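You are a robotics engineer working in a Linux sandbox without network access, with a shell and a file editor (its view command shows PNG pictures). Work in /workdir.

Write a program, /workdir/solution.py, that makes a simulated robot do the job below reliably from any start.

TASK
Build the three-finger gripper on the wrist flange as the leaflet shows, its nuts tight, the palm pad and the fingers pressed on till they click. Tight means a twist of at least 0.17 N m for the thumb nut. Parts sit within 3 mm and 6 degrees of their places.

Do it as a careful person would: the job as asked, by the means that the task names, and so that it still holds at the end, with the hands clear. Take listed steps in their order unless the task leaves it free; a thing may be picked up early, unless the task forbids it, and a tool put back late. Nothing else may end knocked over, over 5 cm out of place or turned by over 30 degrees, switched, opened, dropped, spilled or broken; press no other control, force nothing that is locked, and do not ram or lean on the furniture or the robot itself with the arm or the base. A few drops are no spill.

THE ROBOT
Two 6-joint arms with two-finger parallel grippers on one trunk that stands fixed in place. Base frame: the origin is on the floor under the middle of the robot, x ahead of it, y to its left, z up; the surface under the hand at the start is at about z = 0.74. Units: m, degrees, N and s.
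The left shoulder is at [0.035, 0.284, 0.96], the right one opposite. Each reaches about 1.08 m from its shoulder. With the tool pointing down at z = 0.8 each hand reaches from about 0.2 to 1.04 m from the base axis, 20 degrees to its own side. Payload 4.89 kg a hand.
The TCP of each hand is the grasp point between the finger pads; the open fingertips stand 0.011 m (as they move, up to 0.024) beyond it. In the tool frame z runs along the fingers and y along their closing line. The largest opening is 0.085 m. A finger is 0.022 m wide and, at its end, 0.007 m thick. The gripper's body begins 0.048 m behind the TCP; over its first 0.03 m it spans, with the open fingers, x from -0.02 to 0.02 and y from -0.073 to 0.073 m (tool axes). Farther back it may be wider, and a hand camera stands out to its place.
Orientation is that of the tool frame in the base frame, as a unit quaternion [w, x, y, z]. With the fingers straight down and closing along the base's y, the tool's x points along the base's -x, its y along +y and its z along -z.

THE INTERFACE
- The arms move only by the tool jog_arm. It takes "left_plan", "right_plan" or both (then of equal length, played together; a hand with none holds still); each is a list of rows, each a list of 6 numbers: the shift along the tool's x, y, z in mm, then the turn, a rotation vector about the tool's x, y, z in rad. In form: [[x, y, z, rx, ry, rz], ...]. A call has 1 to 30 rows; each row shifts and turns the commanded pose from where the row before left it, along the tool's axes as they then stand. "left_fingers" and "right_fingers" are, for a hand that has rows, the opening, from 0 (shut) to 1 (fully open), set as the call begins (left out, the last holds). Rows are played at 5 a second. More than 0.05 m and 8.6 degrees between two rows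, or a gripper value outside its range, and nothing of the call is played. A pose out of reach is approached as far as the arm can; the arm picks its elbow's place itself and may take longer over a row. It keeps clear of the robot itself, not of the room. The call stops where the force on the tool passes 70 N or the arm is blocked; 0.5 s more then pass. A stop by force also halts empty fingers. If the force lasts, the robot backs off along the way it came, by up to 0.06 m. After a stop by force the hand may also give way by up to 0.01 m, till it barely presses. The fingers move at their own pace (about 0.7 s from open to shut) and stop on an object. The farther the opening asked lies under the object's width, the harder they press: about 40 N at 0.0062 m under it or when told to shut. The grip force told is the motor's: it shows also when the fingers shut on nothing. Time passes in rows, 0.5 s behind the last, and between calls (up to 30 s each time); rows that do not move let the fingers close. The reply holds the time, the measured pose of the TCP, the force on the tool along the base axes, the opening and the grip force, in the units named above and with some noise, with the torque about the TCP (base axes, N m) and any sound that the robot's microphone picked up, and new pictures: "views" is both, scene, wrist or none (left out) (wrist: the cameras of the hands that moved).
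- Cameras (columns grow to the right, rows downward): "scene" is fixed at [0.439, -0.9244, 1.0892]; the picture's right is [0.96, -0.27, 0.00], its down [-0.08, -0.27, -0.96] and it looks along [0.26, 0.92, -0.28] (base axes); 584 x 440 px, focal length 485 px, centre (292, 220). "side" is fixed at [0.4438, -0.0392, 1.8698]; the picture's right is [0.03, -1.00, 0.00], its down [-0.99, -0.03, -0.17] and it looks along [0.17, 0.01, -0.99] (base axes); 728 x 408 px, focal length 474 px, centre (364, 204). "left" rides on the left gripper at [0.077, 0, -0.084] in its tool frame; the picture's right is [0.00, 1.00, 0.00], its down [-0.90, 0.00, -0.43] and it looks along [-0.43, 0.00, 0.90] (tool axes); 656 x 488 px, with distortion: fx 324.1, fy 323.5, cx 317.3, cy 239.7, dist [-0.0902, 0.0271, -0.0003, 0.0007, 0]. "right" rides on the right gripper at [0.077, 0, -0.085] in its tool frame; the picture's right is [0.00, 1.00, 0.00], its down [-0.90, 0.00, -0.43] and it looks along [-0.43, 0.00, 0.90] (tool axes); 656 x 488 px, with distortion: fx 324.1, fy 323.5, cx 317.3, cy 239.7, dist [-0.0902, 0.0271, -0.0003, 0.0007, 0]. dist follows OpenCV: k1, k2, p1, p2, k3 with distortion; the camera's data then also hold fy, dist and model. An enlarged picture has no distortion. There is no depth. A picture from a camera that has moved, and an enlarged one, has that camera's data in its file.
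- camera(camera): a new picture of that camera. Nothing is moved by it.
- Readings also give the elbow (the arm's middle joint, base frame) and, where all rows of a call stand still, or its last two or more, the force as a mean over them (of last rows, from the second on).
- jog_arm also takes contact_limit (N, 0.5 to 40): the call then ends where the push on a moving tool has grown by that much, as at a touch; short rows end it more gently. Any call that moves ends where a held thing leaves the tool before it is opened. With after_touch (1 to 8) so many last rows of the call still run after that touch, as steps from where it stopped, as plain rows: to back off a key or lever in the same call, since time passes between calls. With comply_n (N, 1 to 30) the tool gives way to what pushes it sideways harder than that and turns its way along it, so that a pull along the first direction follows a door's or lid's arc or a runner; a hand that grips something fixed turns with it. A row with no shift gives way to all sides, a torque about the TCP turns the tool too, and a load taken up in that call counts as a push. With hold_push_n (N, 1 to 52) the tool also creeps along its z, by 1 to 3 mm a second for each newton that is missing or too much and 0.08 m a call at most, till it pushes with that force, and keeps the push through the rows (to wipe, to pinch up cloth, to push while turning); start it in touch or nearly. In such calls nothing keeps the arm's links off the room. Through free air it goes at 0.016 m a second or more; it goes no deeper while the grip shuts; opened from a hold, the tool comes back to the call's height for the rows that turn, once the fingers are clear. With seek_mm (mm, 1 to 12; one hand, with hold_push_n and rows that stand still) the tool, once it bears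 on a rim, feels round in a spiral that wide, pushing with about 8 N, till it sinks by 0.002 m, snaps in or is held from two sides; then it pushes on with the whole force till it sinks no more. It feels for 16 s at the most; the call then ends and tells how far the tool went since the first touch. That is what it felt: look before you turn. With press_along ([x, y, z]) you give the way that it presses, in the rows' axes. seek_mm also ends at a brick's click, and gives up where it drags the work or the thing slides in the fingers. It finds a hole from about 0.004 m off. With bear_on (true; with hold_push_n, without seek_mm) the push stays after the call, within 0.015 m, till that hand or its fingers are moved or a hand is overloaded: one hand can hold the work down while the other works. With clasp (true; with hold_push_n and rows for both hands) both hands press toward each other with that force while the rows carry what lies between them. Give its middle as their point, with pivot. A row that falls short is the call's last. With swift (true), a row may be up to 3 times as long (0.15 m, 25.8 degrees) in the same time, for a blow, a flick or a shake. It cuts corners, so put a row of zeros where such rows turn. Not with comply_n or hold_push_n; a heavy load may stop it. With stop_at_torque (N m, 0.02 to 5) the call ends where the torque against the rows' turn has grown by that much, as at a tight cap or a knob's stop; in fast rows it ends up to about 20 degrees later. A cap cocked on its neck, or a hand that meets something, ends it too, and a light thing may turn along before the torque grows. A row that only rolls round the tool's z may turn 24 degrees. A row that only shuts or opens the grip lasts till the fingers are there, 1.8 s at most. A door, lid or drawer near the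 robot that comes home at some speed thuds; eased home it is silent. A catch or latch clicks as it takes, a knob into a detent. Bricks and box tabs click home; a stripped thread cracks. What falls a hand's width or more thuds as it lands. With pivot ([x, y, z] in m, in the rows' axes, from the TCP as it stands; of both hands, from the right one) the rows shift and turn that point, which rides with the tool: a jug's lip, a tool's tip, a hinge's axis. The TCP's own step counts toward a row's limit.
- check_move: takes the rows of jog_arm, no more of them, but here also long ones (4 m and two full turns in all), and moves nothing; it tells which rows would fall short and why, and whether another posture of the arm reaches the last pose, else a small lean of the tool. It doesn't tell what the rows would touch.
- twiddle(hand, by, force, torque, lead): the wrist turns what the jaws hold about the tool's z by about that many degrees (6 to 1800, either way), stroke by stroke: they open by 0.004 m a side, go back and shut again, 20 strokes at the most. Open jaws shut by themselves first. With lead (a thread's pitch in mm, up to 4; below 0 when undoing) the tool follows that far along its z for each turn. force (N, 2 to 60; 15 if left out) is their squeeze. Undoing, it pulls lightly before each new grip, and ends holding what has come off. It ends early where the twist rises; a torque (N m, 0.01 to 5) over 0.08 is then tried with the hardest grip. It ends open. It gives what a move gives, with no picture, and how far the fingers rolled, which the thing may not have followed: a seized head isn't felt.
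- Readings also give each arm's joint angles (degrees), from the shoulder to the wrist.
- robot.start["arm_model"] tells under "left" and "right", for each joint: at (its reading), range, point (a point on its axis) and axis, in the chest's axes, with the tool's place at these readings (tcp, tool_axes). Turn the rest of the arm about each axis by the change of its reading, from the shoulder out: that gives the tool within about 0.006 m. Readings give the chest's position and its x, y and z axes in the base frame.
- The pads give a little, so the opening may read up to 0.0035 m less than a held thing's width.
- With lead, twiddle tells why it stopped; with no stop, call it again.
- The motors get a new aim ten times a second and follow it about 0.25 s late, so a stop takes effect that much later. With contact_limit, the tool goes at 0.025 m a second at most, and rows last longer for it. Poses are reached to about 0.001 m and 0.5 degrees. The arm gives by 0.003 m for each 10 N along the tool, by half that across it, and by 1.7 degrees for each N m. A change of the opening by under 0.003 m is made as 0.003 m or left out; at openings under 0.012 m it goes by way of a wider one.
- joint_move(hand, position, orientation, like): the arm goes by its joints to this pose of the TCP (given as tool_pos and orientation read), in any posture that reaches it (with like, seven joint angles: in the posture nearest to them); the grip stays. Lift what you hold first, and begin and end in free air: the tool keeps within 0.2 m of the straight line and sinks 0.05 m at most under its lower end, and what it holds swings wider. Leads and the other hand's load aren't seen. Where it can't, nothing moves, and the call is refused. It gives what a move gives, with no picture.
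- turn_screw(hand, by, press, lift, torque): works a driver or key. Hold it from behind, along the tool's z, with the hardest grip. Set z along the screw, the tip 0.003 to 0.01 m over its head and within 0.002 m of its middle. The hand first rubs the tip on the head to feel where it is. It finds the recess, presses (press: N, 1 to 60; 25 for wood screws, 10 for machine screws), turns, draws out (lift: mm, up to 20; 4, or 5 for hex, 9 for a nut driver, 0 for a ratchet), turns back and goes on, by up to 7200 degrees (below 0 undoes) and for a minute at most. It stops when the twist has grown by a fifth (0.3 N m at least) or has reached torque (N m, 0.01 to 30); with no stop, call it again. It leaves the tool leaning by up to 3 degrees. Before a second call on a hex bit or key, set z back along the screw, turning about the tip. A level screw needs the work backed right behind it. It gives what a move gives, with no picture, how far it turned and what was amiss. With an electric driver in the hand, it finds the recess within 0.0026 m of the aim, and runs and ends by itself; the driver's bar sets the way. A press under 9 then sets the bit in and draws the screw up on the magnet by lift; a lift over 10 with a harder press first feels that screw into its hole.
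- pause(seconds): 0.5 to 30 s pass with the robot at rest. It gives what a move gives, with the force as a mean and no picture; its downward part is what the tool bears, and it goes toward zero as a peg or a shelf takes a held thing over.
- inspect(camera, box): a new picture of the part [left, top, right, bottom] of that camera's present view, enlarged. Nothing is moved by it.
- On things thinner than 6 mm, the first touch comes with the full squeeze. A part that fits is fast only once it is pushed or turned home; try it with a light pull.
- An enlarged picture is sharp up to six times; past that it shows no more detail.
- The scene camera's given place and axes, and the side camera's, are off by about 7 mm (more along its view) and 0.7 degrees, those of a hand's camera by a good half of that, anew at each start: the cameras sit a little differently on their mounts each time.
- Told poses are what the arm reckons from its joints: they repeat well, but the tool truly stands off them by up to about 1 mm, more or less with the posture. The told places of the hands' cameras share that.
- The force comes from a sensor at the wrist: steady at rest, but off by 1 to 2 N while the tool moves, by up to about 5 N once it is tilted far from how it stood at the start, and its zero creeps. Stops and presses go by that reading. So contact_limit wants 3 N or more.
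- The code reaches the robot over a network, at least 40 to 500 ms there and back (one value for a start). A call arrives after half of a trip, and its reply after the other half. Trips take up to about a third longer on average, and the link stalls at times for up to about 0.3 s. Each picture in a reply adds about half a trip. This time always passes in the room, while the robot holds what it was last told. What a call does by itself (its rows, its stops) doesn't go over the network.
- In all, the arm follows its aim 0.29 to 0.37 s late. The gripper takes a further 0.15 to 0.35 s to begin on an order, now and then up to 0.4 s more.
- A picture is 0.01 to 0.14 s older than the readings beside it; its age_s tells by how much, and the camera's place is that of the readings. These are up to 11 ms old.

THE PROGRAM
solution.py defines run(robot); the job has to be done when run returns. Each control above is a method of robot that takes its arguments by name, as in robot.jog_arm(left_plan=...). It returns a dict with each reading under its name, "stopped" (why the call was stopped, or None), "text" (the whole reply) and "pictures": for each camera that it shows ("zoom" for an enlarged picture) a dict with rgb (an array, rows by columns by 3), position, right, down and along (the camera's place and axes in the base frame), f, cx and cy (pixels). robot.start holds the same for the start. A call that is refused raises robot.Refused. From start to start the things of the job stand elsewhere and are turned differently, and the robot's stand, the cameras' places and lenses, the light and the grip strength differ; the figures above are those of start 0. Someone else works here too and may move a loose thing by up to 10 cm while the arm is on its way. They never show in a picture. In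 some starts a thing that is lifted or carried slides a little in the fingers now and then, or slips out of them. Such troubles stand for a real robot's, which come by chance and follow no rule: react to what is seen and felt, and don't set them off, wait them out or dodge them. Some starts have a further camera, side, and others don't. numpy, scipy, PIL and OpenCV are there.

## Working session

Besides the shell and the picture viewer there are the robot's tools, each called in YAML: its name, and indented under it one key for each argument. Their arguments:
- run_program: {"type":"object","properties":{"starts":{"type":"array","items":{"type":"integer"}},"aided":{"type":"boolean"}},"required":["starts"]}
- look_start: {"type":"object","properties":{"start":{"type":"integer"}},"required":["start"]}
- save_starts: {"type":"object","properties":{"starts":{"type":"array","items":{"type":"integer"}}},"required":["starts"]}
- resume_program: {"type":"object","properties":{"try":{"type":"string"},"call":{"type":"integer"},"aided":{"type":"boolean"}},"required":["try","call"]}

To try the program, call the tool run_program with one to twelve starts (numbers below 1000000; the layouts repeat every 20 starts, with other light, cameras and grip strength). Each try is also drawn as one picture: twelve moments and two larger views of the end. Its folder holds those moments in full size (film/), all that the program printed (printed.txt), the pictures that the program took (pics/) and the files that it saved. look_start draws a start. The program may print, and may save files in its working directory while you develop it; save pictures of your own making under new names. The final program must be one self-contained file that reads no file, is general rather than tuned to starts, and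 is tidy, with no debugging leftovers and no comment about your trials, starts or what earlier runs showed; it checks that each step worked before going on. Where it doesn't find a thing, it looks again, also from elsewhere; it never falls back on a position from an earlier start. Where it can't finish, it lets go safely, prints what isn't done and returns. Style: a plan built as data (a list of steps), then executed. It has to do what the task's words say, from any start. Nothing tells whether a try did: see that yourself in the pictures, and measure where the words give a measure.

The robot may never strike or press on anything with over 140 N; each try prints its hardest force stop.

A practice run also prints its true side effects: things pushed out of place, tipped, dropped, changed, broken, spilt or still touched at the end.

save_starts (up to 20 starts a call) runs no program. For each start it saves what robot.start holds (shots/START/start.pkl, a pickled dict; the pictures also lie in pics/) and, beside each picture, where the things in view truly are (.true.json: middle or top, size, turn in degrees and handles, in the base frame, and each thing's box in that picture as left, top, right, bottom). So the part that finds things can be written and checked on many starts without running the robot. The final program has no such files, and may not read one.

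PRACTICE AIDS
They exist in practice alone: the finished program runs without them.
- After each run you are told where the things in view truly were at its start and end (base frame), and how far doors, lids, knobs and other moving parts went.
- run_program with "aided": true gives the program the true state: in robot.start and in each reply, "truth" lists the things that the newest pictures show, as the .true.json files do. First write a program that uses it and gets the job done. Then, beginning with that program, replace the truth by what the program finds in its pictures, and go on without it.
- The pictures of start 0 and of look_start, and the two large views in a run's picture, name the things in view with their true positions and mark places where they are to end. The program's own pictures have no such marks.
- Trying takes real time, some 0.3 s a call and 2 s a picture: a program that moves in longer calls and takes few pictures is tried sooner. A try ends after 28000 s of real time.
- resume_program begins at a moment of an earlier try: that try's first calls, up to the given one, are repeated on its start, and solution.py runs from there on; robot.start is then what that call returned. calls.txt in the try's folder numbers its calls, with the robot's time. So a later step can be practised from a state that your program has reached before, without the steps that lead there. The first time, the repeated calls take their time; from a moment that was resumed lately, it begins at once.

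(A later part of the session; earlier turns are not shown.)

```bash
cd /workdir; cat src/g_work.py src/h_plan.py; cat dev/harness.py dev/inject.py dev/build.sh
```

```text
# ----------------------------------------------------------------------------------------------------------- work

CROWDED = 0.09          # loose things this near the flange's axis are in the way
TIGHT = 0.17            # N m
HOVER = 16 * MM
HELD = (0.8, 0.4, 0.8, 1, 1, 1.5)       # how far a thing may be off its grip, in mm and degrees


@dataclass
class Step:
    """A part, what it goes on, its seats there (mm, degrees), how far over a seat it first engages, and its fastening."""
    kind: str
    on: str
    seats: list
    entry: float
    fastening: str = None
    proud: float = 2.8      # how far over its seat it may stand before it is fastened, in mm


class Builder:
    """Carries out the steps."""

    def __init__(self, robot, plan):
        self.bench = Bench(robot, Counter(step.kind for step in plan))
        self.mislaid = None         # near where a part went missing
        self.flaws = []

    def do(self, step):
        """Builds one part in, trying again after troubles."""
        bench, count, troubles = self.bench, len(self.bench.built), 0
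        for _ in range(30):
            try:
                self.free_hands()
                move = self.choose(step)
                print(f"{move.thing.kind}: {move.arm.side} builds={move.builds} tilt {tilt_of(move.thing.T @ move.grip.T):.0f}/{tilt_of(move.target @ move.grip.T):.0f} w {move.grip.width*1e3:.0f} at", np.round(move.thing.middle, 3), "up", round(move.thing.T[2, 2], 2), "t", move.arm.reply["clock"])  # dev
                if self.take(move):
                    if move.builds:
                        self.build_in(move.arm, step)
                    else:
                        self.set_down(move.arm, move.target)
            except Trouble as trouble:
                print(f"{step.kind}: {trouble}")
                troubles += 1
                self.mislaid = trouble.place if isinstance(trouble, Dropped) else self.mislaid
            if len(bench.built) > count:
                return
            if troubles > 9:
                break
        raise GiveUp(f"the {step.kind} could not be built in")

    def seats(self, step):
        """The free seats for this step's part, at each turn that fits, each with the thing that it is on."""
        bench, period = self.bench, PERIOD.get(step.kind, 360) or 15
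        seats = [(base.T @ frame(np.multiply(at, MM), rz=turn), base) for base in bench.built if base.kind == step.on
                 for *at, turn in step.seats]
        return [(T @ frame(rz=turn), base) for T, base in seats for turn in range(0, 360, period)
                if not any(t.kind == step.kind and length((t.T - T)[:2, 3]) < 0.01 for t in bench.built)]

    def choose(self, step):
        """The next move: with what crowds the flange, else with a part for this step, else with what hems that in."""
        bench = self.bench
        if self.mislaid is not None or step.kind in bench.missing():
            place, self.mislaid = self.mislaid, None
            bench.search(place)
        seats = [T for T, _ in self.seats(step)]
        loose = sorted(bench.loose, key=lambda t: bench.off_axis(t.cloud()))
        crowding = [t for t in loose if bench.off_axis(t.cloud()) < CROWDED]
        parts = [Planner(bench, t, seats, step.entry * MM) for t in loose if t.kind == step.kind]
        if not parts:
            raise GiveUp(f"a {step.kind} is nowhere to be seen")

        def options():
            yield from (Planner(bench, t).aside() for t in crowding if t.kind != step.kind)
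            for group in ([p for p in parts if p.thing in crowding], parts):
                yield from (p.onward(stops) for stops in range(4) for p in group)
            gaps = [(length(t.middle - p.thing.middle) - t.shape.radius - p.thing.shape.radius, k)
                    for p in parts for k, t in enumerate(loose) if t is not p.thing]
            yield from (Planner(bench, loose[k]).aside() for gap, k in sorted(gaps) if gap < 0.05)
        move = next(filter(None, options()), None)
        if move is None:
            for part in parts:
                bench.loose.remove(part.thing)
                bench.confirm(part.thing)
            raise Trouble("there is no way to take it")
        return move

    def take(self, move):
        """Picks the thing up; tells whether it did, and does not where the thing lies otherwise than was planned for."""
        bench, thing, arm, grip = self.bench, move.thing, move.arm, move.grip
        planned = thing.T @ grip.T
        bench.failed.append((arm, planned))
        bench.travel(arm, planned @ frame(-STAND_OFF * Z), move.opening)
        seen = bench.sight(arm.look(around(thing, 10 * MM)), thing)
        if seen is None:
            bench.loose.remove(thing)
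            self.mislaid = thing.middle
            raise Trouble("it is no longer where it was")
        if PERIOD.get(thing.kind) == 0:
            seen.T = turned(shifted(thing.T, seen.middle - thing.middle), swing(thing.T[:3, 2], seen.T[:3, 2]), seen.middle)
        thing.T, tool = seen.T, seen.T @ grip.T
        shift, turn = apart(planned, tool)
        if shift > 4 * MM or turn > 7:
            bench.failed.pop()
            return False
        arm.move(tool @ frame(-0.04 * Z))
        if not all(arm.feel(tool, -tool[:3, 2], d, 6) for d in ((35, 30, 25, 20, 15, 12.5, 10, 7.5), (5, 2.5, 0))):
            print("   met", six(inv(tool) @ arm.T), arm.force)  # dev
            arm.move(tool @ frame(-STAND_OFF * Z), step=0.012)
            raise Trouble("the hand met something on its way to it")
        off = (inv(tool) @ arm.T)[:3, 3] * [1, 0, 1]
        arm.set_jaws(0)
        print("   at grasp", six(inv(tool) @ arm.T), "gap", arm.gap, arm.force, arm.reply[arm.side + "_gripper_force"])  # dev
        if not -6.5 * MM < arm.gap - grip.width < 3 * MM:
            self.let_go(arm, move.opening)
            raise Trouble("the jaws did not close on it")
        arm.load, arm.width = Thing(thing.kind, shifted(inv(grip.T), -off)), grip.width
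        bench.loose.remove(thing)
        bench.failed.pop()
        arm.move(shifted(arm.aim, bench.rise(thing) * Z), step=0.01)
        return True

    @staticmethod
    def let_go(arm, opening):
        """Opens the jaws and draws the hand back."""
        arm.load = None
        arm.set_jaws(opening)
        arm.move(arm.aim @ frame(-STAND_OFF * Z), step=0.012)

    def measure_load(self, arm):
        """Measures how the thing sits in the jaws; tells whether that showed."""
        held, others = Thing(arm.load.kind, arm.T @ arm.load.T), self.bench.things
        view = arm.look(around(held, 9 * MM))
        kept = examined(view, held, HELD, others, arm.T, 1.5 * MM)
        slid = [examined(view, t, np.multiply(HELD, 1.4), others, arm.T, 1.2 * MM)
                for t in likely_slips(view, held, carry(arm.T, (fingertip(arm.width) - 5 * MM) * Z))]
        seen = max([kept] + [t for t in slid if t.score > kept.score + 0.04], key=lambda t: t.score)
        axes = pose(arm.T[:3, :3], held.middle)  # dev
        print(f"   load {kept.score:.2f} {seen.score:.2f}", six(inv(axes) @ seen.T @ inv(held.T) @ axes), "SLID" * (seen is not kept), arm.gap)  # dev
        debug(view, [seen], others, "load")  # dev
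        if seen.score > 0.5:
            arm.load = Thing(held.kind, inv(arm.T) @ seen.T)
        return seen.score > 0.5

    def set_down(self, arm, target):
        """Puts the held thing on the bench, by feel."""
        bench, kind = self.bench, arm.load.kind
        bench.travel(arm, shifted(target @ inv(arm.load.T), 0.025 * Z))
        self.measure_load(arm)
        tool = target @ inv(arm.load.T)
        opening = handling(arm, tool, arm.width, [], bench.obstacles())[1] or arm.width + 6 * MM
        if arm.feel(tool, Z, (20, 15, 10, 7.5, 5), 6):
            arm.feel(tool, Z, (2.5, 0, -0.7), 4)
        else:
            arm.push(4, 1)
        print("   down", six(inv(tool) @ arm.T), arm.force)  # dev
        bench.loose.append(Thing(kind, target))
        self.let_go(arm, opening)

    def free_hands(self):
        """Takes the hands out of tight places and sets down what they still hold."""
        for arm in self.bench.arms:
            self.bench.back_off(arm)
            if arm.load:
                target = Planner(self.bench, Thing(arm.load.kind, arm.T @ arm.load.T)).resting_place(arm)
                if target is None:
                    raise GiveUp(f"there is no place to set the {arm.load.kind} down")
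                self.set_down(arm, target)

    def look_at_stack(self, arm, part):
        """A view of the built parts, and the move that takes them from their known poses to where that view has them."""
        bench = self.bench
        view = arm.look(np.r_[circle(68, 58, 12) * MM + bench.built[0].T[:3, 3], around(part, 5 * MM)])
        move, score = fit([view], bench.built, (1.5, 1.5, 0.7, 0.05, 0.05, 0.15), 2 * MM, [part, *bench.loose], most=900)
        print(f"   stack {score:.2f}", np.round((carry(move, bench.built[0].middle) - bench.built[0].middle) * 1e3, 2))  # dev
        debug(view, [Thing(t.kind, move @ t.T) for t in bench.built], [part], "stack")  # dev
        return view, move if score > 0.35 else np.eye(4)

    def build_in(self, arm, step):
        """Takes the held part to a seat, puts it in, fastens it, and checks it."""
        bench, points, spent = self.bench, self.bench.obstacles(), []

        def fitting(seat):
            tool = seat @ inv(arm.load.T)
            cost, opening = handling(arm, tool, arm.width, [(step.entry * MM + HOVER) * Z], points, 0.5 * MM)
            return cost + apart(tool, arm.T)[1] / 400 + sum(apart(seat, T)[1] < 50 for T in spent), opening
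        for attempt in range(3):
            seat, base = min(self.seats(step), key=lambda s: fitting(s[0])[0])
            hover = shifted(seat, (step.entry * MM + HOVER) * Z)
            bench.travel(arm, hover @ inv(arm.load.T))
            if not self.measure_load(arm):
                raise Trouble("it does not show in the jaws")
            opening = fitting(seat)[1]
            if opening is None:
                continue
            goal, arm.clicked = self.sight_seat(arm, seat, base), False
            try:
                if not self.insert(arm, step, goal @ inv(arm.load.T), 2.5 * attempt):
                    arm.move(hover @ inv(arm.load.T), step=5 * MM)
                    spent.append(seat)
                    continue
                fast = getattr(self, step.fastening)(arm, goal) if step.fastening else False
            except Dropped:
                print(f"{step.kind}: it slipped out of the jaws at its seat")
                fast = False
            self.let_go(arm, max(opening, arm.gap))
            return self.check(arm, step, seat, fast)
        raise Trouble("it does not go in as it is held")

    def sight_seat(self, arm, seat, base):
        """The seat as the hand's camera shows it from just above."""
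        held = Thing(arm.load.kind, arm.T @ arm.load.T)
        view, move = self.look_at_stack(arm, held)
        if base is not self.bench.built[0]:
            others = [held] + [Thing(t.kind, move @ t.T) for t in self.bench.built if t is not base]
            seen = examined(view, Thing(base.kind, move @ base.T), (0.7, 0.7, 0.1, 0.03, 0.03, 0.5), others, reach=1.5 * MM)
            print(f"   base {seen.score:.2f}", six(inv(move @ base.T) @ seen.T))  # dev
            if seen.score > 0.6:
                move = seen.T @ inv(base.T)
        return move @ seat

    @staticmethod
    def insert(arm, step, tool, seek):
        """Lowers the held part till the tool is at this pose, feeling round so far (mm) if it catches; tells if it is in."""
        def height():
            return (arm.T - tool)[2, 3] / MM
        def state(tag): print("   " + tag, np.round((arm.T - tool)[:3, 3] * 1e3, 2), round(apart(arm.T, tool)[1], 1), arm.force, extra(arm.reply))  # dev
        if arm.feel(tool, Z, step.entry + np.array([13, 10.5, 8, 5.5, 3]), 6):
            arm.feel(tool, Z, [*np.arange(step.entry + 0.5, step.entry - 5, -2.5), *np.arange(step.entry - 7, 4, -4.5), 1], 6)
        state("lowered")  # dev
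        for _ in range(5):
            before = height()
            arm.push(10, 1.6, comply_n=3)
            state("pushed")  # dev
            if height() < step.proud or arm.clicked:
                return True
            if before - height() < 0.7:
                if not seek:
                    break
                arm.push(12, 1, seek_mm=seek)
                state("sought")  # dev
                seek = 0
        return False

    def press(self, arm, goal):
        """Presses the part till it clicks: in the jaws, and with the fingertips on its top if it slides in them."""
        top, start = Thing(arm.load.kind, goal).cloud(), arm.T[2, 3]
        for force in (14, 17, 20, 23, 27, 32):
            if not arm.clicked and start - arm.T[2, 3] < 6 * MM:
                arm.push(force, 1.4)
                print("   pressed", force, round((arm.T[2, 3] - start) * 1e3, 1), arm.force, extra(arm.reply))  # dev
        if not arm.clicked:
            self.let_go(arm, arm.width + 8 * MM)
            spot = top[top[:, 2] > top[:, 2].max() - 2.5 * MM].mean(0)
            tool = pose(arm.T[:3, :3], spot) @ frame(-fingertip(0) * Z)
            arm.move(shifted(tool, max(0.015, arm.T[2, 3] - tool[2, 3]) * Z), gap=0)
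            arm.feel(tool, Z, (12, 8, 4, 0, -3), 6)
            for force in (20, 28, 36, 45):
                if not arm.clicked:
                    arm.push(force, 1.4)
                    print("   topped", force, six(inv(tool) @ arm.T), arm.force, extra(arm.reply))  # dev
            arm.move(shifted(arm.aim, 0.01 * Z), step=5 * MM)
        return arm.clicked

    @staticmethod
    def screw(arm, goal):
        """Turns the nut down till it is tight; tells whether it is."""
        arm.load, stiff = None, 0
        for _ in range(6):
            reply = arm.twiddle(by=1800, force=20, torque=1.45 * TIGHT, lead=1.25)
            print("   twiddled", np.round((arm.T - goal)[:3, 3] * 1e3, 1), extra(reply))  # dev
            stiff += reply["fingers rolled"] < 100 * reply["strokes"]
            if "torque asked" in str(reply["stopped"]) or stiff and arm.meets_twist(1.1 * TIGHT):
                return True
            if stiff == 3 or reply["stopped"]:
                break
        return False

    def check(self, arm, step, seat, fast):
        """Looks whether the part is in its seat and notes it as built; if not, as loose or mislaid."""
        bench, part = self.bench, Thing(step.kind, seat)
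        for again in (False, True):
            if again and not bench.look_from(arm, part.middle, 0.2, (bearing(arm.T[:3, 1]) + 20, bearing(arm.T[:3, 1]) + 160)):
                break
            view, move = self.look_at_stack(arm, part)
            stack, there = [Thing(t.kind, move @ t.T) for t in bench.built], Thing(step.kind, move @ seat)
            seated = examined(view, there, (0.6, 0.6, 0.3, 0.02, 0.02, 2), stack, reach=1.5 * MM)
            high = max((examined(view, Thing(step.kind, shifted(there.T, z * MM * Z)), (0.5, 0.5, 2, 2, 2, 3), stack, reach=2 * MM)
                        for z in np.arange(4, step.entry + 4, 4)), key=lambda t: t.score)
            print(f"   built {seated.score:.2f}", six(inv(there.T) @ seated.T), f"high {high.score:.2f}", six(inv(there.T) @ high.T), fast)  # dev
            debug(view, [seated], stack, "built")  # dev
            if high.score > max(0.58, seated.score + 0.1) and (high.T - there.T)[2, 3] > 3 * MM and not fast:
                bench.loose.append(Thing(step.kind, inv(move) @ high.T))
                raise Trouble("it stands over its seat")
            if fast or seated.score > 0.45:
                bench.built.append(Thing(step.kind, inv(move) @ seated.T if seated.score > 0.45 else seat))
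                bench.needed[step.kind] -= 1
                if step.fastening and not fast:
                    self.flaws.append(f"a {step.kind} is in its place but not known to be fast")
                return
        self.mislaid = part.middle
        raise Trouble("it is not in its seat")

    def finish(self):
        """Sets down what is still held and takes both hands clear."""
        try:
            self.free_hands()
        except (Trouble, GiveUp) as why:
            print(f"Could not set down what the hand holds: {why}")
        for arm in sorted(self.bench.arms, key=lambda arm: arm is not self.bench.busy):
            try:
                self.bench.go(arm, self.bench.parking(arm))
            except Trouble as why:
                print(f"Could not park: {why}")


# ----------------------------------------------------------------------------------------------------------- plan

def round_the_axis(radius, z, first):
    return [(radius * math.cos(math.radians(a)), radius * math.sin(math.radians(a)), z, a) for a in range(first, 360, 120)]


PLAN = [
    Step("servo", "flange", [(0, 0, 20, 0)], entry=7.7),
    *3 * [Step("sleeve", "flange", round_the_axis(STUD_CIRCLE, 20.2, 60), entry=67.7)],
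    Step("guide", "flange", [(0, 0, 48.6, 0)], entry=39.3),
    Step("cam", "servo", [(0, 0, 34.4, 0)], entry=8.8),
    *3 * [Step("slider", "guide", round_the_axis(41, 11.7, 0), entry=12.7)],
    Step("cover", "flange", [(0, 0, 73.3, 0)], entry=19.3),
    *3 * [Step("nut", "flange", round_the_axis(STUD_CIRCLE, 78.7, 60), entry=9.3, fastening="screw", proud=8.2)],
    Step("pad", "cover", [(0, 0, 12.4, 0)], entry=8.2, fastening="press", proud=3.5),
    *3 * [Step("finger", "slider", [(0, 0, 19.8, 0)], entry=12.3, fastening="press", proud=5)],
]


def run(robot):
    builder, undone = Builder(robot, PLAN), list(PLAN)
    try:
        builder.bench.survey()
        while undone:
            builder.do(undone[0])
            undone.pop(0)
    except (GiveUp, Trouble) as why:
        print(f"Stopped: {why}. Not built in: {', '.join(step.kind for step in undone)}.")
    builder.finish()
    for flaw in builder.flaws:
        print(f"Not done: {flaw}.")
    if not undone and not builder.flaws:
        print("The gripper is built.")


_N = [0]
def debug(view, things, others, tag):
    im = view.rgb.copy()
    for u in view.pixels(view.edges_of(things, [t for t in others if t not in things], 1500)[0]):
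        cv2.circle(im, (int(round(u[0] * 16)), int(round(u[1] * 16))), 10, (0, 255, 0), -1, cv2.LINE_AA, 4)
    _N[0] += 1
    name = f"d{_N[0]:03d}_{tag}_{things[-1].kind}"
    cv2.putText(im, name, (3, 16), 0, .55, (255, 255, 0), 1, cv2.LINE_AA)
    cv2.imwrite(name + ".jpg", im[..., ::-1], [1, 92])
    import pickle
    pickle.dump(dict(rgb=view.rgb, f=view.f, centre=view.centre, tool=view.tool, camera=view.arm.camera, side=view.arm.side, gap=view.arm.gap, grey=view.arm.grey,
                     things=[(t.kind, t.T) for t in things], others=[(t.kind, t.T) for t in others]), open(name + ".pkl", "wb"))

def six(T): return " ".join(f"{v:.1f}" for v in untwist(T) * [1e3, 1e3, 1e3, 57.3, 57.3, 57.3])
def keep(views, bench, kind):
    import pickle
    _N[0] += 1
    pickle.dump(dict(views=[dict(jpg=cv2.imencode(".png", v.rgb)[1], f=v.f, centre=v.centre, tool=v.tool, camera=v.arm.camera, side=v.arm.side, grey=v.arm.grey, gap=v.arm.gap) for v in views],
                     things=[[(t.kind, t.T) for t in L] for L in (bench.fixtures, bench.built, bench.loose)]), open(f"s{_N[0]:03d}_{kind}.pkl", "wb"))
    print(f"   kept s{_N[0]:03d}")
def extra(r):
    return " | ".join(l for l in r["text"].split("\n") if l and not l.startswith(("left", "right", "clock", "chest")))[:400]

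RESUME = None
_run = run
def run(robot):
    import builtins, traceback, time
    log = open("log.txt", "w"); calls = [0]; P = builtins.print
    def pr(*a, **k):
        P(f"[{calls[0]}]", *a, file=log, flush=True)
        if a and not str(a[0]).startswith((" ", "+")) and "builds=" not in str(a[0]): P(*a)
    globals()["print"] = pr
    np.set_printoptions(suppress=True, linewidth=200)
    class R:
        start = robot.start
        def __getattr__(s, k):
            f = getattr(robot, k)
            if k == "Refused" or not callable(f): return f
            def g(**kw):
                calls[0] += 1
                return f(**kw)
            return g
    t = time.time()
    import pickle, base64, zlib
    do = Builder.do
    def T3(L): return [(t.kind, t.T, t.score) for t in L]
    def saving(s, step):
        b = s.bench
        if sum(t.kind == step.kind for t in b.built) >= sum(p.kind == step.kind for p in PLAN): return
        if RESUME and skip[0] > 0: skip[0] -= 1; return
        pickle.dump(dict(calls=calls[0], start={k: v for k, v in start.items() if k != "pictures"}, lens={a.side: {**a.lens, "rgb": a.lens["rgb"] * 0} for a in b.arms},
                         arms=[(a.camera, a.grey, a.aim) for a in b.arms], needed=dict(b.needed), clutter=b.clutter, top=b.top,
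                         things=[T3(b.fixtures), T3(b.built), T3(b.loose)]), open(f"ck{calls[0]}.pkl", "wb"))
        do(s, step)
    Builder.do = saving
    start = robot.start; skip = [0]
    if RESUME:
        st = pickle.loads(zlib.decompress(base64.b64decode(RESUME))); calls[0] = st["calls"]
        start = R.start = {**st["start"], **robot.start, "pictures": st["lens"]}
        def survey(b):
            for a, (a.camera, a.grey, aim) in zip(b.arms, st["arms"]): a.aim = aim if apart(aim, a.T)[0] < 0.002 and apart(aim, a.T)[1] < 1 else a.T
            b.needed.clear(); b.needed.update(st["needed"]); b.clutter, b.top = st["clutter"], st["top"]
            b.fixtures, b.built, b.loose = ([Thing(*x) for x in L] for L in st["things"])
            kinds = [t.kind for t in b.built]
            skip[0] = sum(n for k, n in Counter(kinds[1:]).items() if n < sum(p.kind == k for p in PLAN))
        Bench.survey = survey
    try:
        _run(R())
    except Exception:
        pr(traceback.format_exc()[-700:])
    pr(f"real {time.time() - t:.0f} s cpu {time.process_time():.0f} rss {__import__('resource').getrusage(0).ru_maxrss // 1024}")


# practice only: lets held things go on purpose, to exercise the recovery
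import random
_P, _RNG, _DUE, _DONE = 0.3, None, [None], Counter()
_play, _take = Arm.play, Builder.take
def take(self, move):
    global _RNG
    _RNG = _RNG or random.Random(int(move.arm.lens["f"] * 1e4) + int(move.thing.middle[0] * 1e3))
    _DUE[0] = None
    if _RNG.random() < _P and _DONE[move.thing.kind] < 2:
        _DUE[0] = [_RNG.choices([0, 1, 2], [0.15, 0.7, 0.15])[0], _RNG.random()]
    return _take(self, move)
def play(self, poses, gap=None, **options):
    if self.load and _DUE[0] and gap is None and len(poses) > 1 and "hold_push_n" not in options:
        if _DUE[0][0] == 0:
            k = int(_DUE[0][1] * (len(poses) - 1)); _DUE[0] = None; _DONE[self.load.kind] += 1
            if k: _play(self, poses[:k], **options)
            load, self.load = self.load, None
            print("   INJECT", load.kind, "row", k, "of", len(poses), np.round(self.T[:3, 3], 3))
            _play(self, poses[k:k + 3], self.gap + 5 * MM)
            self.load = load
            return _play(self, [self.aim] * 5, 0) and False
        _DUE[0][0] -= 1
    return _play(self, poses, gap, **options)
Arm.play, Builder.take = play, take
#!/bin/bash
cd /workdir; cat src/*.py > dev/lib.py; cat src/*.py $1 > solution.py
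```

```bash
cd /workdir; for r in 41 47 53 56; do echo == $r; grep -n -B7 -A2 "was stopped\|does not reach\|hand met" runs/024_start$r/log.txt | cut -c1-190 | head -70; done
```

```text
== 41
280-[632] finger: it slipped out of the jaws
281-[632]    searching {'finger': 1} search_changes [0.5446 0.1145 0.8458] cpu 264
282-[639]    found finger [([0.536, 0.104, 0.754], 0.66), ([0.515, 0.13, 0.796], 0.38)]
283-[639]    kept s117
284-[641]    sight finger 0.76 flat 0.77 moved 0.2 0.0 -0.4 -0.1 1.8 1.3 free-flat 0.1 0.0 0.1 0.1 -1.0 -0.1
285-[641] finger: left builds=False tilt 41/45 w 18 at [0.536 0.104 0.752] up 0.07 t 1778.4
286-[643]    sight finger 0.87 flat 0.85 moved 0.0 -0.2 0.2 -0.3 0.0 0.0 free-flat -0.5 -0.0 0.4 0.0 -1.1 -0.1
287:[646] finger: the left arm does not reach its pose
288-[646] finger: right builds=False tilt 41/45 w 18 at [0.536 0.104 0.752] up 0.07 t 1718.3
289-[650]    sight finger 0.86 flat 0.86 moved -0.0 0.1 -0.2 0.1 -0.0 -0.0 free-flat -0.2 -0.1 0.2 0.0 -0.6 -0.8
290:[653] finger: the right arm does not reach its pose
291-[653] finger: left builds=False tilt 41/45 w 18 at [0.536 0.104 0.752] up 0.07 t 1791.4
292-[657]    sight finger 0.88 flat 0.85 moved -0.0 0.2 -0.1 -0.1 0.0 0.0 free-flat -0.7 -0.0 0.4 0.0 -0.8 -0.2
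293:[659] finger: the left arm was stopped
294-[659] finger: right builds=False tilt 41/45 w 18 at [0.536 0.105 0.752] up 0.07 t 1805.6
295-[663]    sight finger 0.86 flat 0.85 moved 0.0 -0.3 -0.1 0.1 -0.0 -0.0 free-flat -0.3 -0.0 0.3 -0.0 -0.8 -0.4
296-[667]    met 0.6 -0.1 -38.9 -0.3 -1.3 -0.3 [-4.1  0.7 -3.2]
297:[668] finger: the hand met something on its way to it
298-[668] finger: right builds=False tilt 47/45 w 21 at [ 0.853 -0.306  0.75 ] up -0.03 t 1828.0
299-[671]    sight finger 0.83 flat 0.82 moved -0.1 -0.3 0.3 -0.0 0.4 -0.7 free-flat -0.1 -0.2 0.0 -0.1 0.0 0.4
== 47
18-[62]    sight guide 0.76 flat 0.75 moved 0.1 -0.4 -0.5 -0.3 -0.0 0.1 free-flat 0.0 0.0 0.7 -0.0 0.0 0.0
19-[64]    sight finger 0.86 flat 0.82 moved -0.1 0.3 0.2 0.5 -0.1 -0.9 free-flat -0.1 -0.6 0.1 -0.0 0.0 1.2
20-[67]    sight finger 0.74 flat 0.70 moved -0.9 0.1 -0.1 -0.1 0.5 3.2 free-flat 0.2 1.4 0.1 -0.0 -0.0 0.2
21-[67] finger: left builds=False tilt 47/45 w 21 at [0.601 0.034 0.75 ] up -0.04 t 149.6
22-[70]    sight finger 0.82 flat 0.81 moved -0.2 0.5 0.0 0.5 0.1 -0.3 free-flat -0.1 0.1 -0.3 -0.0 0.0 0.3
23-[75]    at grasp 0.1 0.1 -0.1 0.2 0.4 0.1 gap 0.0201 [-0.93  0.94 -0.19] 37.6
24-[77]    INJECT finger row 19 of 22 [0.587 0.392 0.809]
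25:[79] servo: the left arm was stopped
26-[81]    load 0.09 0.40 -9.5 -0.2 2.2 1.2 0.5 -1.6 SLID 0.0201
27-[83]    down 16.3 -1.5 -18.1 0.1 0.4 0.2 [-2.24 -1.92  4.05]
== 53
296-[653]    at grasp 0.5 -0.1 0.4 0.3 0.1 -0.2 gap 0.0204 [3.05 2.95 2.  ] 42.9
297-[656]    load 0.76 0.76 -0.5 -0.3 0.5 0.5 -0.7 0.0  0.0204
298-[658]    down -0.1 0.1 -0.1 0.0 -0.2 -0.3 [-0.7 -1.3  2. ]
299-[661] finger: left builds=True tilt 0/0 w 18 at [0.565 0.19  0.78 ] up 1.0 t 1926.1
300-[663]    sight finger 0.91 flat 0.90 moved -0.6 -1.1 0.0 -0.0 0.0 -0.1 free-flat 0.2 -0.1 0.8 -0.1 0.2 0.2
301-[668]    at grasp 0.4 -0.2 -0.9 0.3 0.0 0.1 gap 0.0181 [-0.12  0.55  1.88] 42.9
302-[670]    INJECT finger row 22 of 24 [0.704 0.078 0.928]
303:[672] finger: the left arm was stopped
304-[674]    load 0.37 0.56 6.4 -0.4 12.2 0.7 -8.4 -0.4 SLID 0.0185
305-[676]    down 1.7 -0.2 -11.4 0.1 -0.0 0.2 [0.31 1.35 3.26]
== 56
143-[398]    load 0.78 0.78 0.3 -0.0 -0.4 0.1 -0.3 -0.2  0.018
144-[399]    stack 0.75 [0.38 0.15 0.21]
145-[401]    lowered [-0.06  0.16  0.96] 0.3 [-0.1  0.   0.6] 
146-[402]    pushed [ 0.14  0.36 -0.14] 0.3 [-1.96  1.22  8.87] 
147-[407]    stack 0.75 [0.45 0.13 0.27]
148-[407]    built 0.77 -0.1 -0.4 -0.1 0.0 -0.0 0.0 high 0.77 -0.1 -0.4 0.0 -0.0 -0.1 0.1 False
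149-[407] sleeve: left builds=False tilt 8/15 w 18 at [0.875 0.643 0.749] up -0.13 t 945.2
150:[410] sleeve: the left arm does not reach its pose
151-[410] sleeve: left builds=False tilt 8/15 w 18 at [0.875 0.643 0.749] up -0.13 t 956.2
152:[411] sleeve: the left arm was stopped
153-[411] sleeve: left builds=False tilt 8/15 w 18 at [0.875 0.643 0.749] up -0.13 t 958.8
154:[414] sleeve: the left arm was stopped
155-[414] sleeve: left builds=False tilt 8/15 w 18 at [0.875 0.643 0.749] up -0.13 t 965.2
156:[415] sleeve: the left arm was stopped
157-[417]    sight sleeve 0.42 flat 0.39 moved 0.2 -2.0 -0.4 -7.5 1.6 2.0 free-flat 0.2 -0.9 -0.2 1.7 -0.1 -0.0
158-[417]    sight sleeve 0.56 flat 0.44 moved -8.5 0.6 20.6 -11.1 91.7 -0.2 free-flat -0.3 -0.2 0.1 -6.9 1.2 0.1
--
386-[946]    at grasp -0.5 0.1 0.4 -0.2 -0.0 -0.1 gap 0.0201 [ 2.16 -0.46 -1.63] 30.8
387-[949]    load 0.79 0.83 -0.0 -0.1 0.2 0.5 -2.6 -0.1 SLID 0.0201
388-[951]    down -0.5 0.3 0.2 -0.1 -0.2 0.1 [ 1.7 -2.3  0.5]
389-[954] finger: left builds=True tilt 0/0 w 18 at [0.68 0.23 0.78] up 1.0 t 2562.7
390-[958]    sight finger 0.86 flat 0.85 moved -0.2 -1.7 -0.0 -0.0 0.0 0.2 free-flat 0.2 -0.0 -1.1 -0.0 0.2 0.2
391-[963]    at grasp -0.4 0.0 0.1 0.5 0.1 -0.2 gap 0.018 [0.36 0.64 0.53] 31.0
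392-[965]    INJECT finger row 14 of 16 [0.818 0.04  0.927]
393:[967] finger: the left arm was stopped
394-[969] finger: it slipped out of the jaws
395-[969]    searching {'finger': 1} search_changes [0.7565 0.1144 0.9214] cpu 570
--
401-[986]    at grasp -0.3 0.1 -0.6 0.0 0.1 -0.1 gap 0.0201 [ 2.13 -1.16 -1.72] 30.5
402-[989]    load 0.81 0.81 -0.5 0.0 0.5 0.8 -0.8 -0.4  0.0201
403-[991]    down -0.2 0.5 0.0 0.3 0.0 0.1 [ 1.2 -1.9 -1.8]
404-[994] finger: left builds=True tilt 0/0 w 18 at [0.615 0.19  0.78 ] up 1.0 t 2716.4
405-[998]    sight finger 0.84 flat 0.85 moved -0.2 -1.4 0.0 0.0 0.0 -0.1 free-flat 0.0 0.0 -0.5 0.0 0.2 0.0
406-[1003]    at grasp -0.5 -0.4 -0.3 0.0 0.2 0.3 gap 0.018 [0.04 0.6  0.35] 31.3
407-[1005]    INJECT finger row 14 of 17 [0.803 0.05  0.928]
408:[1007] finger: the left arm was stopped
409-[1009] finger: it slipped out of the jaws
410-[1009]    searching {'finger': 1} search_flange [0.771  0.0967 0.9274] cpu 638
```

```bash
cd /workdir; cat dev/util.py; cat dev/dm.py; ls runs/024_start41 | grep -v '^d[0-9]\|^ck\|^s[0-9]'; head -c 600 runs/024_start41/calls.txt
```

```text
import sys,pickle,glob,json,time,os
sys.path.insert(0,'/workdir/dev')
os.system('cat /workdir/src/*.py > /workdir/dev/lib.py') if not os.environ.get('NOBUILD') else None
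from lib import *
import lib
np.set_printoptions(precision=2,suppress=True,linewidth=200)
NAMES={'servo motor':'servo','spacer sleeve':'sleeve','guide plate':'guide','cam disc':'cam','finger slider':'slider','cover plate':'cover','thumb nut':'nut','palm pad':'pad','gripper finger':'finger'}
class FakeRobot:
    def __init__(s,k): s.start=pickle.load(open(f'/workdir/shots/{k}/start.pkl','rb'))
def survey(k):
    r=FakeRobot(k); A={s:Arm(r,s) for s in ('left','right')}; V=[]
    for p in pickle.load(open(glob.glob(f'/workdir/runs/0[01][019]_start{k}/survey.pkl')[0],'rb')):
        a=A[p['hand']]; a.T=p['tool']; V.append(View(p,a))
    return A,V
def truth(k):
    out={}
    for f in glob.glob(f'/workdir/shots/{k}/pics/*.true.json'):
        for t in json.load(open(f))['things']:
            if t['name'] in NAMES: out[tuple(t['centre'])]=t
    return list(out.values())
def overlay(v,things,zoom=1,others=(),col=(0,255,0)):
    im=cv2.resize(v.rgb,None,fx=zoom,fy=zoom,interpolation=cv2.INTER_CUBIC).copy()
    if things:
        for u in (v.pixels(v.edges_of(things,others,3000)[0])+.5)*zoom-.5:
            cv2.circle(im,(int(round(u[0]*16)),int(round(u[1]*16))),10,col,-1,cv2.LINE_AA,4)
    return im
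def crop(v,things,size=300,others=(),pad=1.3,draw=True):
    t=things[0]; r=t.shape.radius*pad/v.pixel_size(t.middle); z=size/2/r; c=v.pixels(t.middle)
    im=cv2.warpAffine(v.rgb,np.array([[z,0,size/2-z*c[0]],[0,z,size/2-z*c[1]]]),(size,size),flags=cv2.INTER_CUBIC)
    if draw:
      for u in (v.pixels(v.edges_of(things,others,3000)[0])-c)*z+size/2:
        cv2.circle(im,(int(round(u[0]*16)),int(round(u[1]*16))),9,(0,255,0),-1,cv2.LINE_AA,4)
    return im
def caption(im,s): cv2.putText(im,s,(3,14),0,.45,(255,255,0),1,cv2.LINE_AA); return im
def show(ims,cols,out='/tmp/a.png',scale=1):
    h=max(i.shape[0] for i in ims); w=max(i.shape[1] for i in ims)
    W=np.zeros((h*((len(ims)+cols-1)//cols),w*cols,3),np.uint8)
    for k,i in enumerate(ims): W[k//cols*h:k//cols*h+i.shape[0],k%cols*w:k%cols*w+i.shape[1]]=i
    if scale!=1: W=cv2.resize(W,None,fx=scale,fy=scale,interpolation=cv2.INTER_AREA)
    cv2.imwrite(out,W[...,::-1])
def P6(T): return np.r_[T[:3,3]*1000,Rotation.from_matrix(T[:3,:3]).as_euler('xyz',degrees=True)].round(1)
def calibrated(k,run='012'):
    d=pickle.load(open(f'/workdir/runs/{run}_start{k}/cal.pkl','rb')); b=Bench(FakeRobot(k%20),{}); V=[]
    for a in b.arms: a.camera=d['cam'][a.side]; a.grey=d['grey'][a.side]
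    for p in d['pics']:
        a=[a for a in b.arms if a.side==p['hand']][0]; a.T=p['tool']; a.gap=p['gap']; V.append(View(p,a))
    b.built=[Thing('flange',d['flange'])]
    return b,V
class FA: pass
def dview(run,name):
    d=pickle.load(open(glob.glob(f'/workdir/runs/{run}/{name}*.pkl')[0],'rb')); a=FA(); a.T=d['tool']; a.camera=d['camera']; a.gap=d['gap']; a.grey=d['grey']; a.side=d['side']
    v=View(dict(rgb=d['rgb'],f=d['f'],cx=d['centre'][0]+.5,cy=d['centre'][1]+.5),a)
    return v,[Thing(*t) for t in d['things']],[Thing(*t) for t in d['others']]
def kept(run,name):
    d=pickle.load(open(glob.glob(f'/workdir/runs/{run}/{name}*.pkl')[0],'rb')); V=[]
    for p in d['views']:
        a=FA(); a.T=p['tool']; a.camera=p['camera']; a.gap=p['gap']; a.grey=p['grey']; a.side=p['side']
        V.append(View(dict(rgb=cv2.imdecode(p['jpg'],1),f=p['f'],cx=p['centre'][0]+.5,cy=p['centre'][1]+.5),a))
    return V,[[Thing(*t) for t in L] for L in d['things']]
def restored(run,call):
    st=pickle.load(open(f'/workdir/runs/{run}/ck{call}.pkl','rb')); r=FA(); r.start={**st['start'],'pictures':st['lens']}
    B=Builder(r,PLAN); b=B.bench
    for a,(a.camera,a.grey,a.aim) in zip(b.arms,st['arms']): a.T=a.aim; a.gap=0.03
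    b.needed.clear(); b.needed.update(st['needed']); b.clutter,b.top=st['clutter'],st['top']
    b.fixtures,b.built,b.loose=([Thing(*x) for x in L] for L in st['things'])
    return B
import sys,glob,cv2,numpy as np
# dm.py rundir cols scale pattern...
d=sys.argv[1]; cols=int(sys.argv[2]); sc=float(sys.argv[3])
F=[f for p in sys.argv[4:] for f in sorted(glob.glob(f'/workdir/runs/{d}/{p}.jpg'))]
ims=[cv2.resize(cv2.imread(f),None,fx=sc,fy=sc,interpolation=cv2.INTER_AREA) for f in F]
h=max(i.shape[0] for i in ims); w=max(i.shape[1] for i in ims)
W=np.zeros((h*((len(ims)+cols-1)//cols),w*cols,3),np.uint8)
for k,i in enumerate(ims): W[k//cols*h:k//cols*h+i.shape[0],k%cols*w:k%cols*w+i.shape[1]]=i
cv2.imwrite('/tmp/a.png',W)
calls.txt
film
film.png
log.txt
pics
printed.txt
solution.py
1 2.0 s jog_arm
2 4.4 s jog_arm
3 4.5 s inspect
4 6.8 s jog_arm
5 6.9 s inspect
6 9.2 s jog_arm
7 9.3 s inspect
8 11.2 s jog_arm
9 11.3 s inspect
10 13.6 s jog_arm
11 13.7 s inspect
12 16.0 s jog_arm
13 16.1 s inspect
14 18.6 s jog_arm
15 20.4 s jog_arm
16 20.6 s inspect
17 22.8 s jog_arm
18 22.9 s inspect
19 25.2 s jog_arm
20 25.4 s inspect
21 27.3 s jog_arm
22 27.4 s inspect
23 29.7 s jog_arm
24 29.8 s inspect
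25 32.1 s jog_arm
26 32.2 s inspect
27 43.2 s jog_arm
28 43.3 s inspect
29 45.2 s jog_arm
30 45.3 s inspect
31 48.6 s jog_arm
32 48.8 s inspect
33 51.8 s jog_arm
34 52.0 s inspect
35 5
```

```bash
cd /workdir; sed -n 639,670p runs/024_start41/calls.txt; ls runs/024_start41 | grep 'd11[7-9]\|d12[0-3]'; python3 dev/dm.py 024_start41 3 0.7 'd11[89]*' 'd12[0-3]*'; sed -n 125,175p runs/024_start56/log.txt | cut -c1-200
```

```text
639 1745.5 s inspect
640 1778.4 s jog_arm
641 1778.6 s inspect
642 1782.2 s jog_arm
643 1782.3 s inspect
644 1783.7 s jog_arm
645 1785.0 s jog_arm
646 1786.2 s jog_arm
647 1790.2 s jog_arm
648 1791.4 s jog_arm
649 1795.7 s jog_arm
650 1795.8 s inspect
651 1797.2 s jog_arm
652 1798.4 s jog_arm
653 1799.6 s jog_arm
654 1804.4 s jog_arm
655 1805.6 s jog_arm
656 1809.4 s jog_arm
657 1809.6 s inspect
658 1810.9 s jog_arm
659 1812.0 s jog_arm
660 1816.0 s jog_arm
661 1817.2 s jog_arm
662 1821.4 s jog_arm
663 1821.6 s inspect
664 1823.0 s jog_arm
665 1824.2 s jog_arm
666 1825.4 s jog_arm
667 1826.6 s jog_arm
668 1828.0 s jog_arm
669 1834.4 s jog_arm
670 1835.6 s jog_arm
d118_sight_finger.jpg
d118_sight_finger.pkl
d119_sight_finger.jpg
d119_sight_finger.pkl
d120_sight_finger.jpg
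d120_sight_finger.pkl
d121_sight_finger.jpg
d121_sight_finger.pkl
d122_sight_finger.jpg
d122_sight_finger.pkl
d123_sight_finger.jpg
d123_sight_finger.pkl
[351]    stack 0.77 [ 0.25 -0.19 -0.2 ]
[352]    INJECT sleeve row 3 of 5 [0.726 0.039 0.871]
[354] sleeve: it slipped out of the jaws at its seat
[358]    stack 0.71 [ 0.32 -0.22  0.17]
[358]    built 0.82 0.4 0.4 0.0 -0.0 -0.0 0.1 high 0.81 0.7 -0.3 2.9 0.2 -0.1 -0.4 False
[358] sleeve: left builds=False tilt 0/0 w 18 at [0.65  0.077 0.749] up -0.0 t 850.0
[360]    sight sleeve 0.74 flat 0.73 moved 1.3 -0.0 -0.1 -0.0 -0.3 -0.8 free-flat -0.0 -0.6 -0.2 -0.1 0.0 0.0
[365]    at grasp 0.2 0.2 -0.0 0.2 -0.2 0.1 gap 0.0177 [0.04 0.23 0.7 ] 30.9
[368]    load 0.65 0.65 -0.2 0.0 0.3 0.0 0.4 0.2  0.0177
[370]    down 0.2 -0.1 0.4 -0.1 -0.0 -0.3 [0.1 0.1 1.6]
[373] sleeve: left builds=False tilt 45/45 w 18 at [0.605 0.075 0.749] up 0.0 t 880.4
[375]    sight sleeve 0.78 flat 0.78 moved 0.5 0.0 0.6 -0.0 -0.2 1.8 free-flat 0.0 0.0 0.3 -0.3 0.0 -0.0
[380]    at grasp -0.9 0.5 -0.4 0.1 0.1 0.4 gap 0.0177 [ 0.36  2.53 -1.58] 30.4
[383]    load 0.90 0.90 -0.5 0.0 -0.2 0.1 0.3 -0.1  0.0177
[385]    down 0.4 0.2 -0.3 0.3 -0.1 0.1 [-0.1 -3.1  6.2]
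[388] sleeve: left builds=True tilt 0/0 w 18 at [0.605 0.075 0.754] up 1.0 t 908.4
[390]    sight sleeve 0.85 flat 0.85 moved -0.3 -0.2 0.0 0.0 0.0 3.2 free-flat 0.1 -0.1 0.6 0.3 0.3 -1.4
[395]    at grasp -0.7 -0.1 -0.5 -0.0 -0.1 -0.1 gap 0.018 [-0.13  0.15  0.74] 31.0
[398]    load 0.78 0.78 0.3 -0.0 -0.4 0.1 -0.3 -0.2  0.018
[399]    stack 0.75 [0.38 0.15 0.21]
[401]    lowered [-0.06  0.16  0.96] 0.3 [-0.1  0.   0.6] 
[402]    pushed [ 0.14  0.36 -0.14] 0.3 [-1.96  1.22  8.87] 
[407]    stack 0.75 [0.45 0.13 0.27]
[407]    built 0.77 -0.1 -0.4 -0.1 0.0 -0.0 0.0 high 0.77 -0.1 -0.4 0.0 -0.0 -0.1 0.1 False
[407] sleeve: left builds=False tilt 8/15 w 18 at [0.875 0.643 0.749] up -0.13 t 945.2
[410] sleeve: the left arm does not reach its pose
[410] sleeve: left builds=False tilt 8/15 w 18 at [0.875 0.643 0.749] up -0.13 t 956.2
[411] sleeve: the left arm was stopped
[411] sleeve: left builds=False tilt 8/15 w 18 at [0.875 0.643 0.749] up -0.13 t 958.8
[414] sleeve: the left arm was stopped
[414] sleeve: left builds=False tilt 8/15 w 18 at [0.875 0.643 0.749] up -0.13 t 965.2
[415] sleeve: the left arm was stopped
[417]    sight sleeve 0.42 flat 0.39 moved 0.2 -2.0 -0.4 -7.5 1.6 2.0 free-flat 0.2 -0.9 -0.2 1.7 -0.1 -0.0
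[417]    sight sleeve 0.56 flat 0.44 moved -8.5 0.6 20.6 -11.1 91.7 -0.2 free-flat -0.3 -0.2 0.1 -6.9 1.2 0.1
[417] sleeve: there is no way to take it
[417]    searching {'sleeve': 1} search_flange None cpu 303
[424]    found sleeve []
[424]    kept s087
[424]    searching {'sleeve': 1} search_changes None cpu 322
[450]    found sleeve [([0.497, -0.381, 0.759], 0.72), ([0.477, -0.382, 0.744], 0.64), ([0.313, 0.078, 0.743], 0.63)]
[450]    kept s088
[452]    sight sleeve 0.41 flat 0.39 moved 0.0 -0.8 -1.7 -0.1 1.7 -1.0 free-flat 0.5 9.6 0.4 3.2 -0.1 0.0
[452]    sight sleeve 0.56 flat 0.55 moved -7.1 -8.7 27.5 -0.7 -159.7 4.3 free-flat 0.1 -0.9 0.1 0.2 -0.7 0.0
[454]    sight sleeve 0.38 flat 0.35 moved -1.2 4.5 -0.1 -0.5 -1.8 -0.3 free-flat 0.5 -5.4 0.1 -0.3 -0.1 -0.0
[454]    sight sleeve 0.46 flat 0.45 moved -30.0 4.8 37.9 -0.6 -160.1 0.8 free-flat 0.1 -0.6 0.3 -2.9 -0.0 -0.0
[458]    sight sleeve 0.11 flat 0.12 moved -3.0 9.4 3.1 15.2 5.8 0.0 free-flat 1.3 -6.5 -0.4 -10.5 -2.4 -0.2
[458]    sight sleeve 0.38 flat 0.37 moved 27.8 -6.5 62.5 -0.1 174.8 23.4 free-flat 0.1 1.3 -0.1 2.2 -0.6 0.0
[458]    searching {'sleeve': 1} search_bench None cpu 336
[484]    found sleeve [([0.657, 0.125, 0.747], 0.61), ([0.743, 0.494, 0.756], 0.56), ([0.882, 0.587, 0.744], 0.54)]
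[484]    kept s095
[487]    sight sleeve 0.51 flat 0.47 moved 3.2 1.0 -0.7 -3.0 -1.2 1.1 free-flat 0.1 0.3 -0.4 4.6 -0.7 0.0
```

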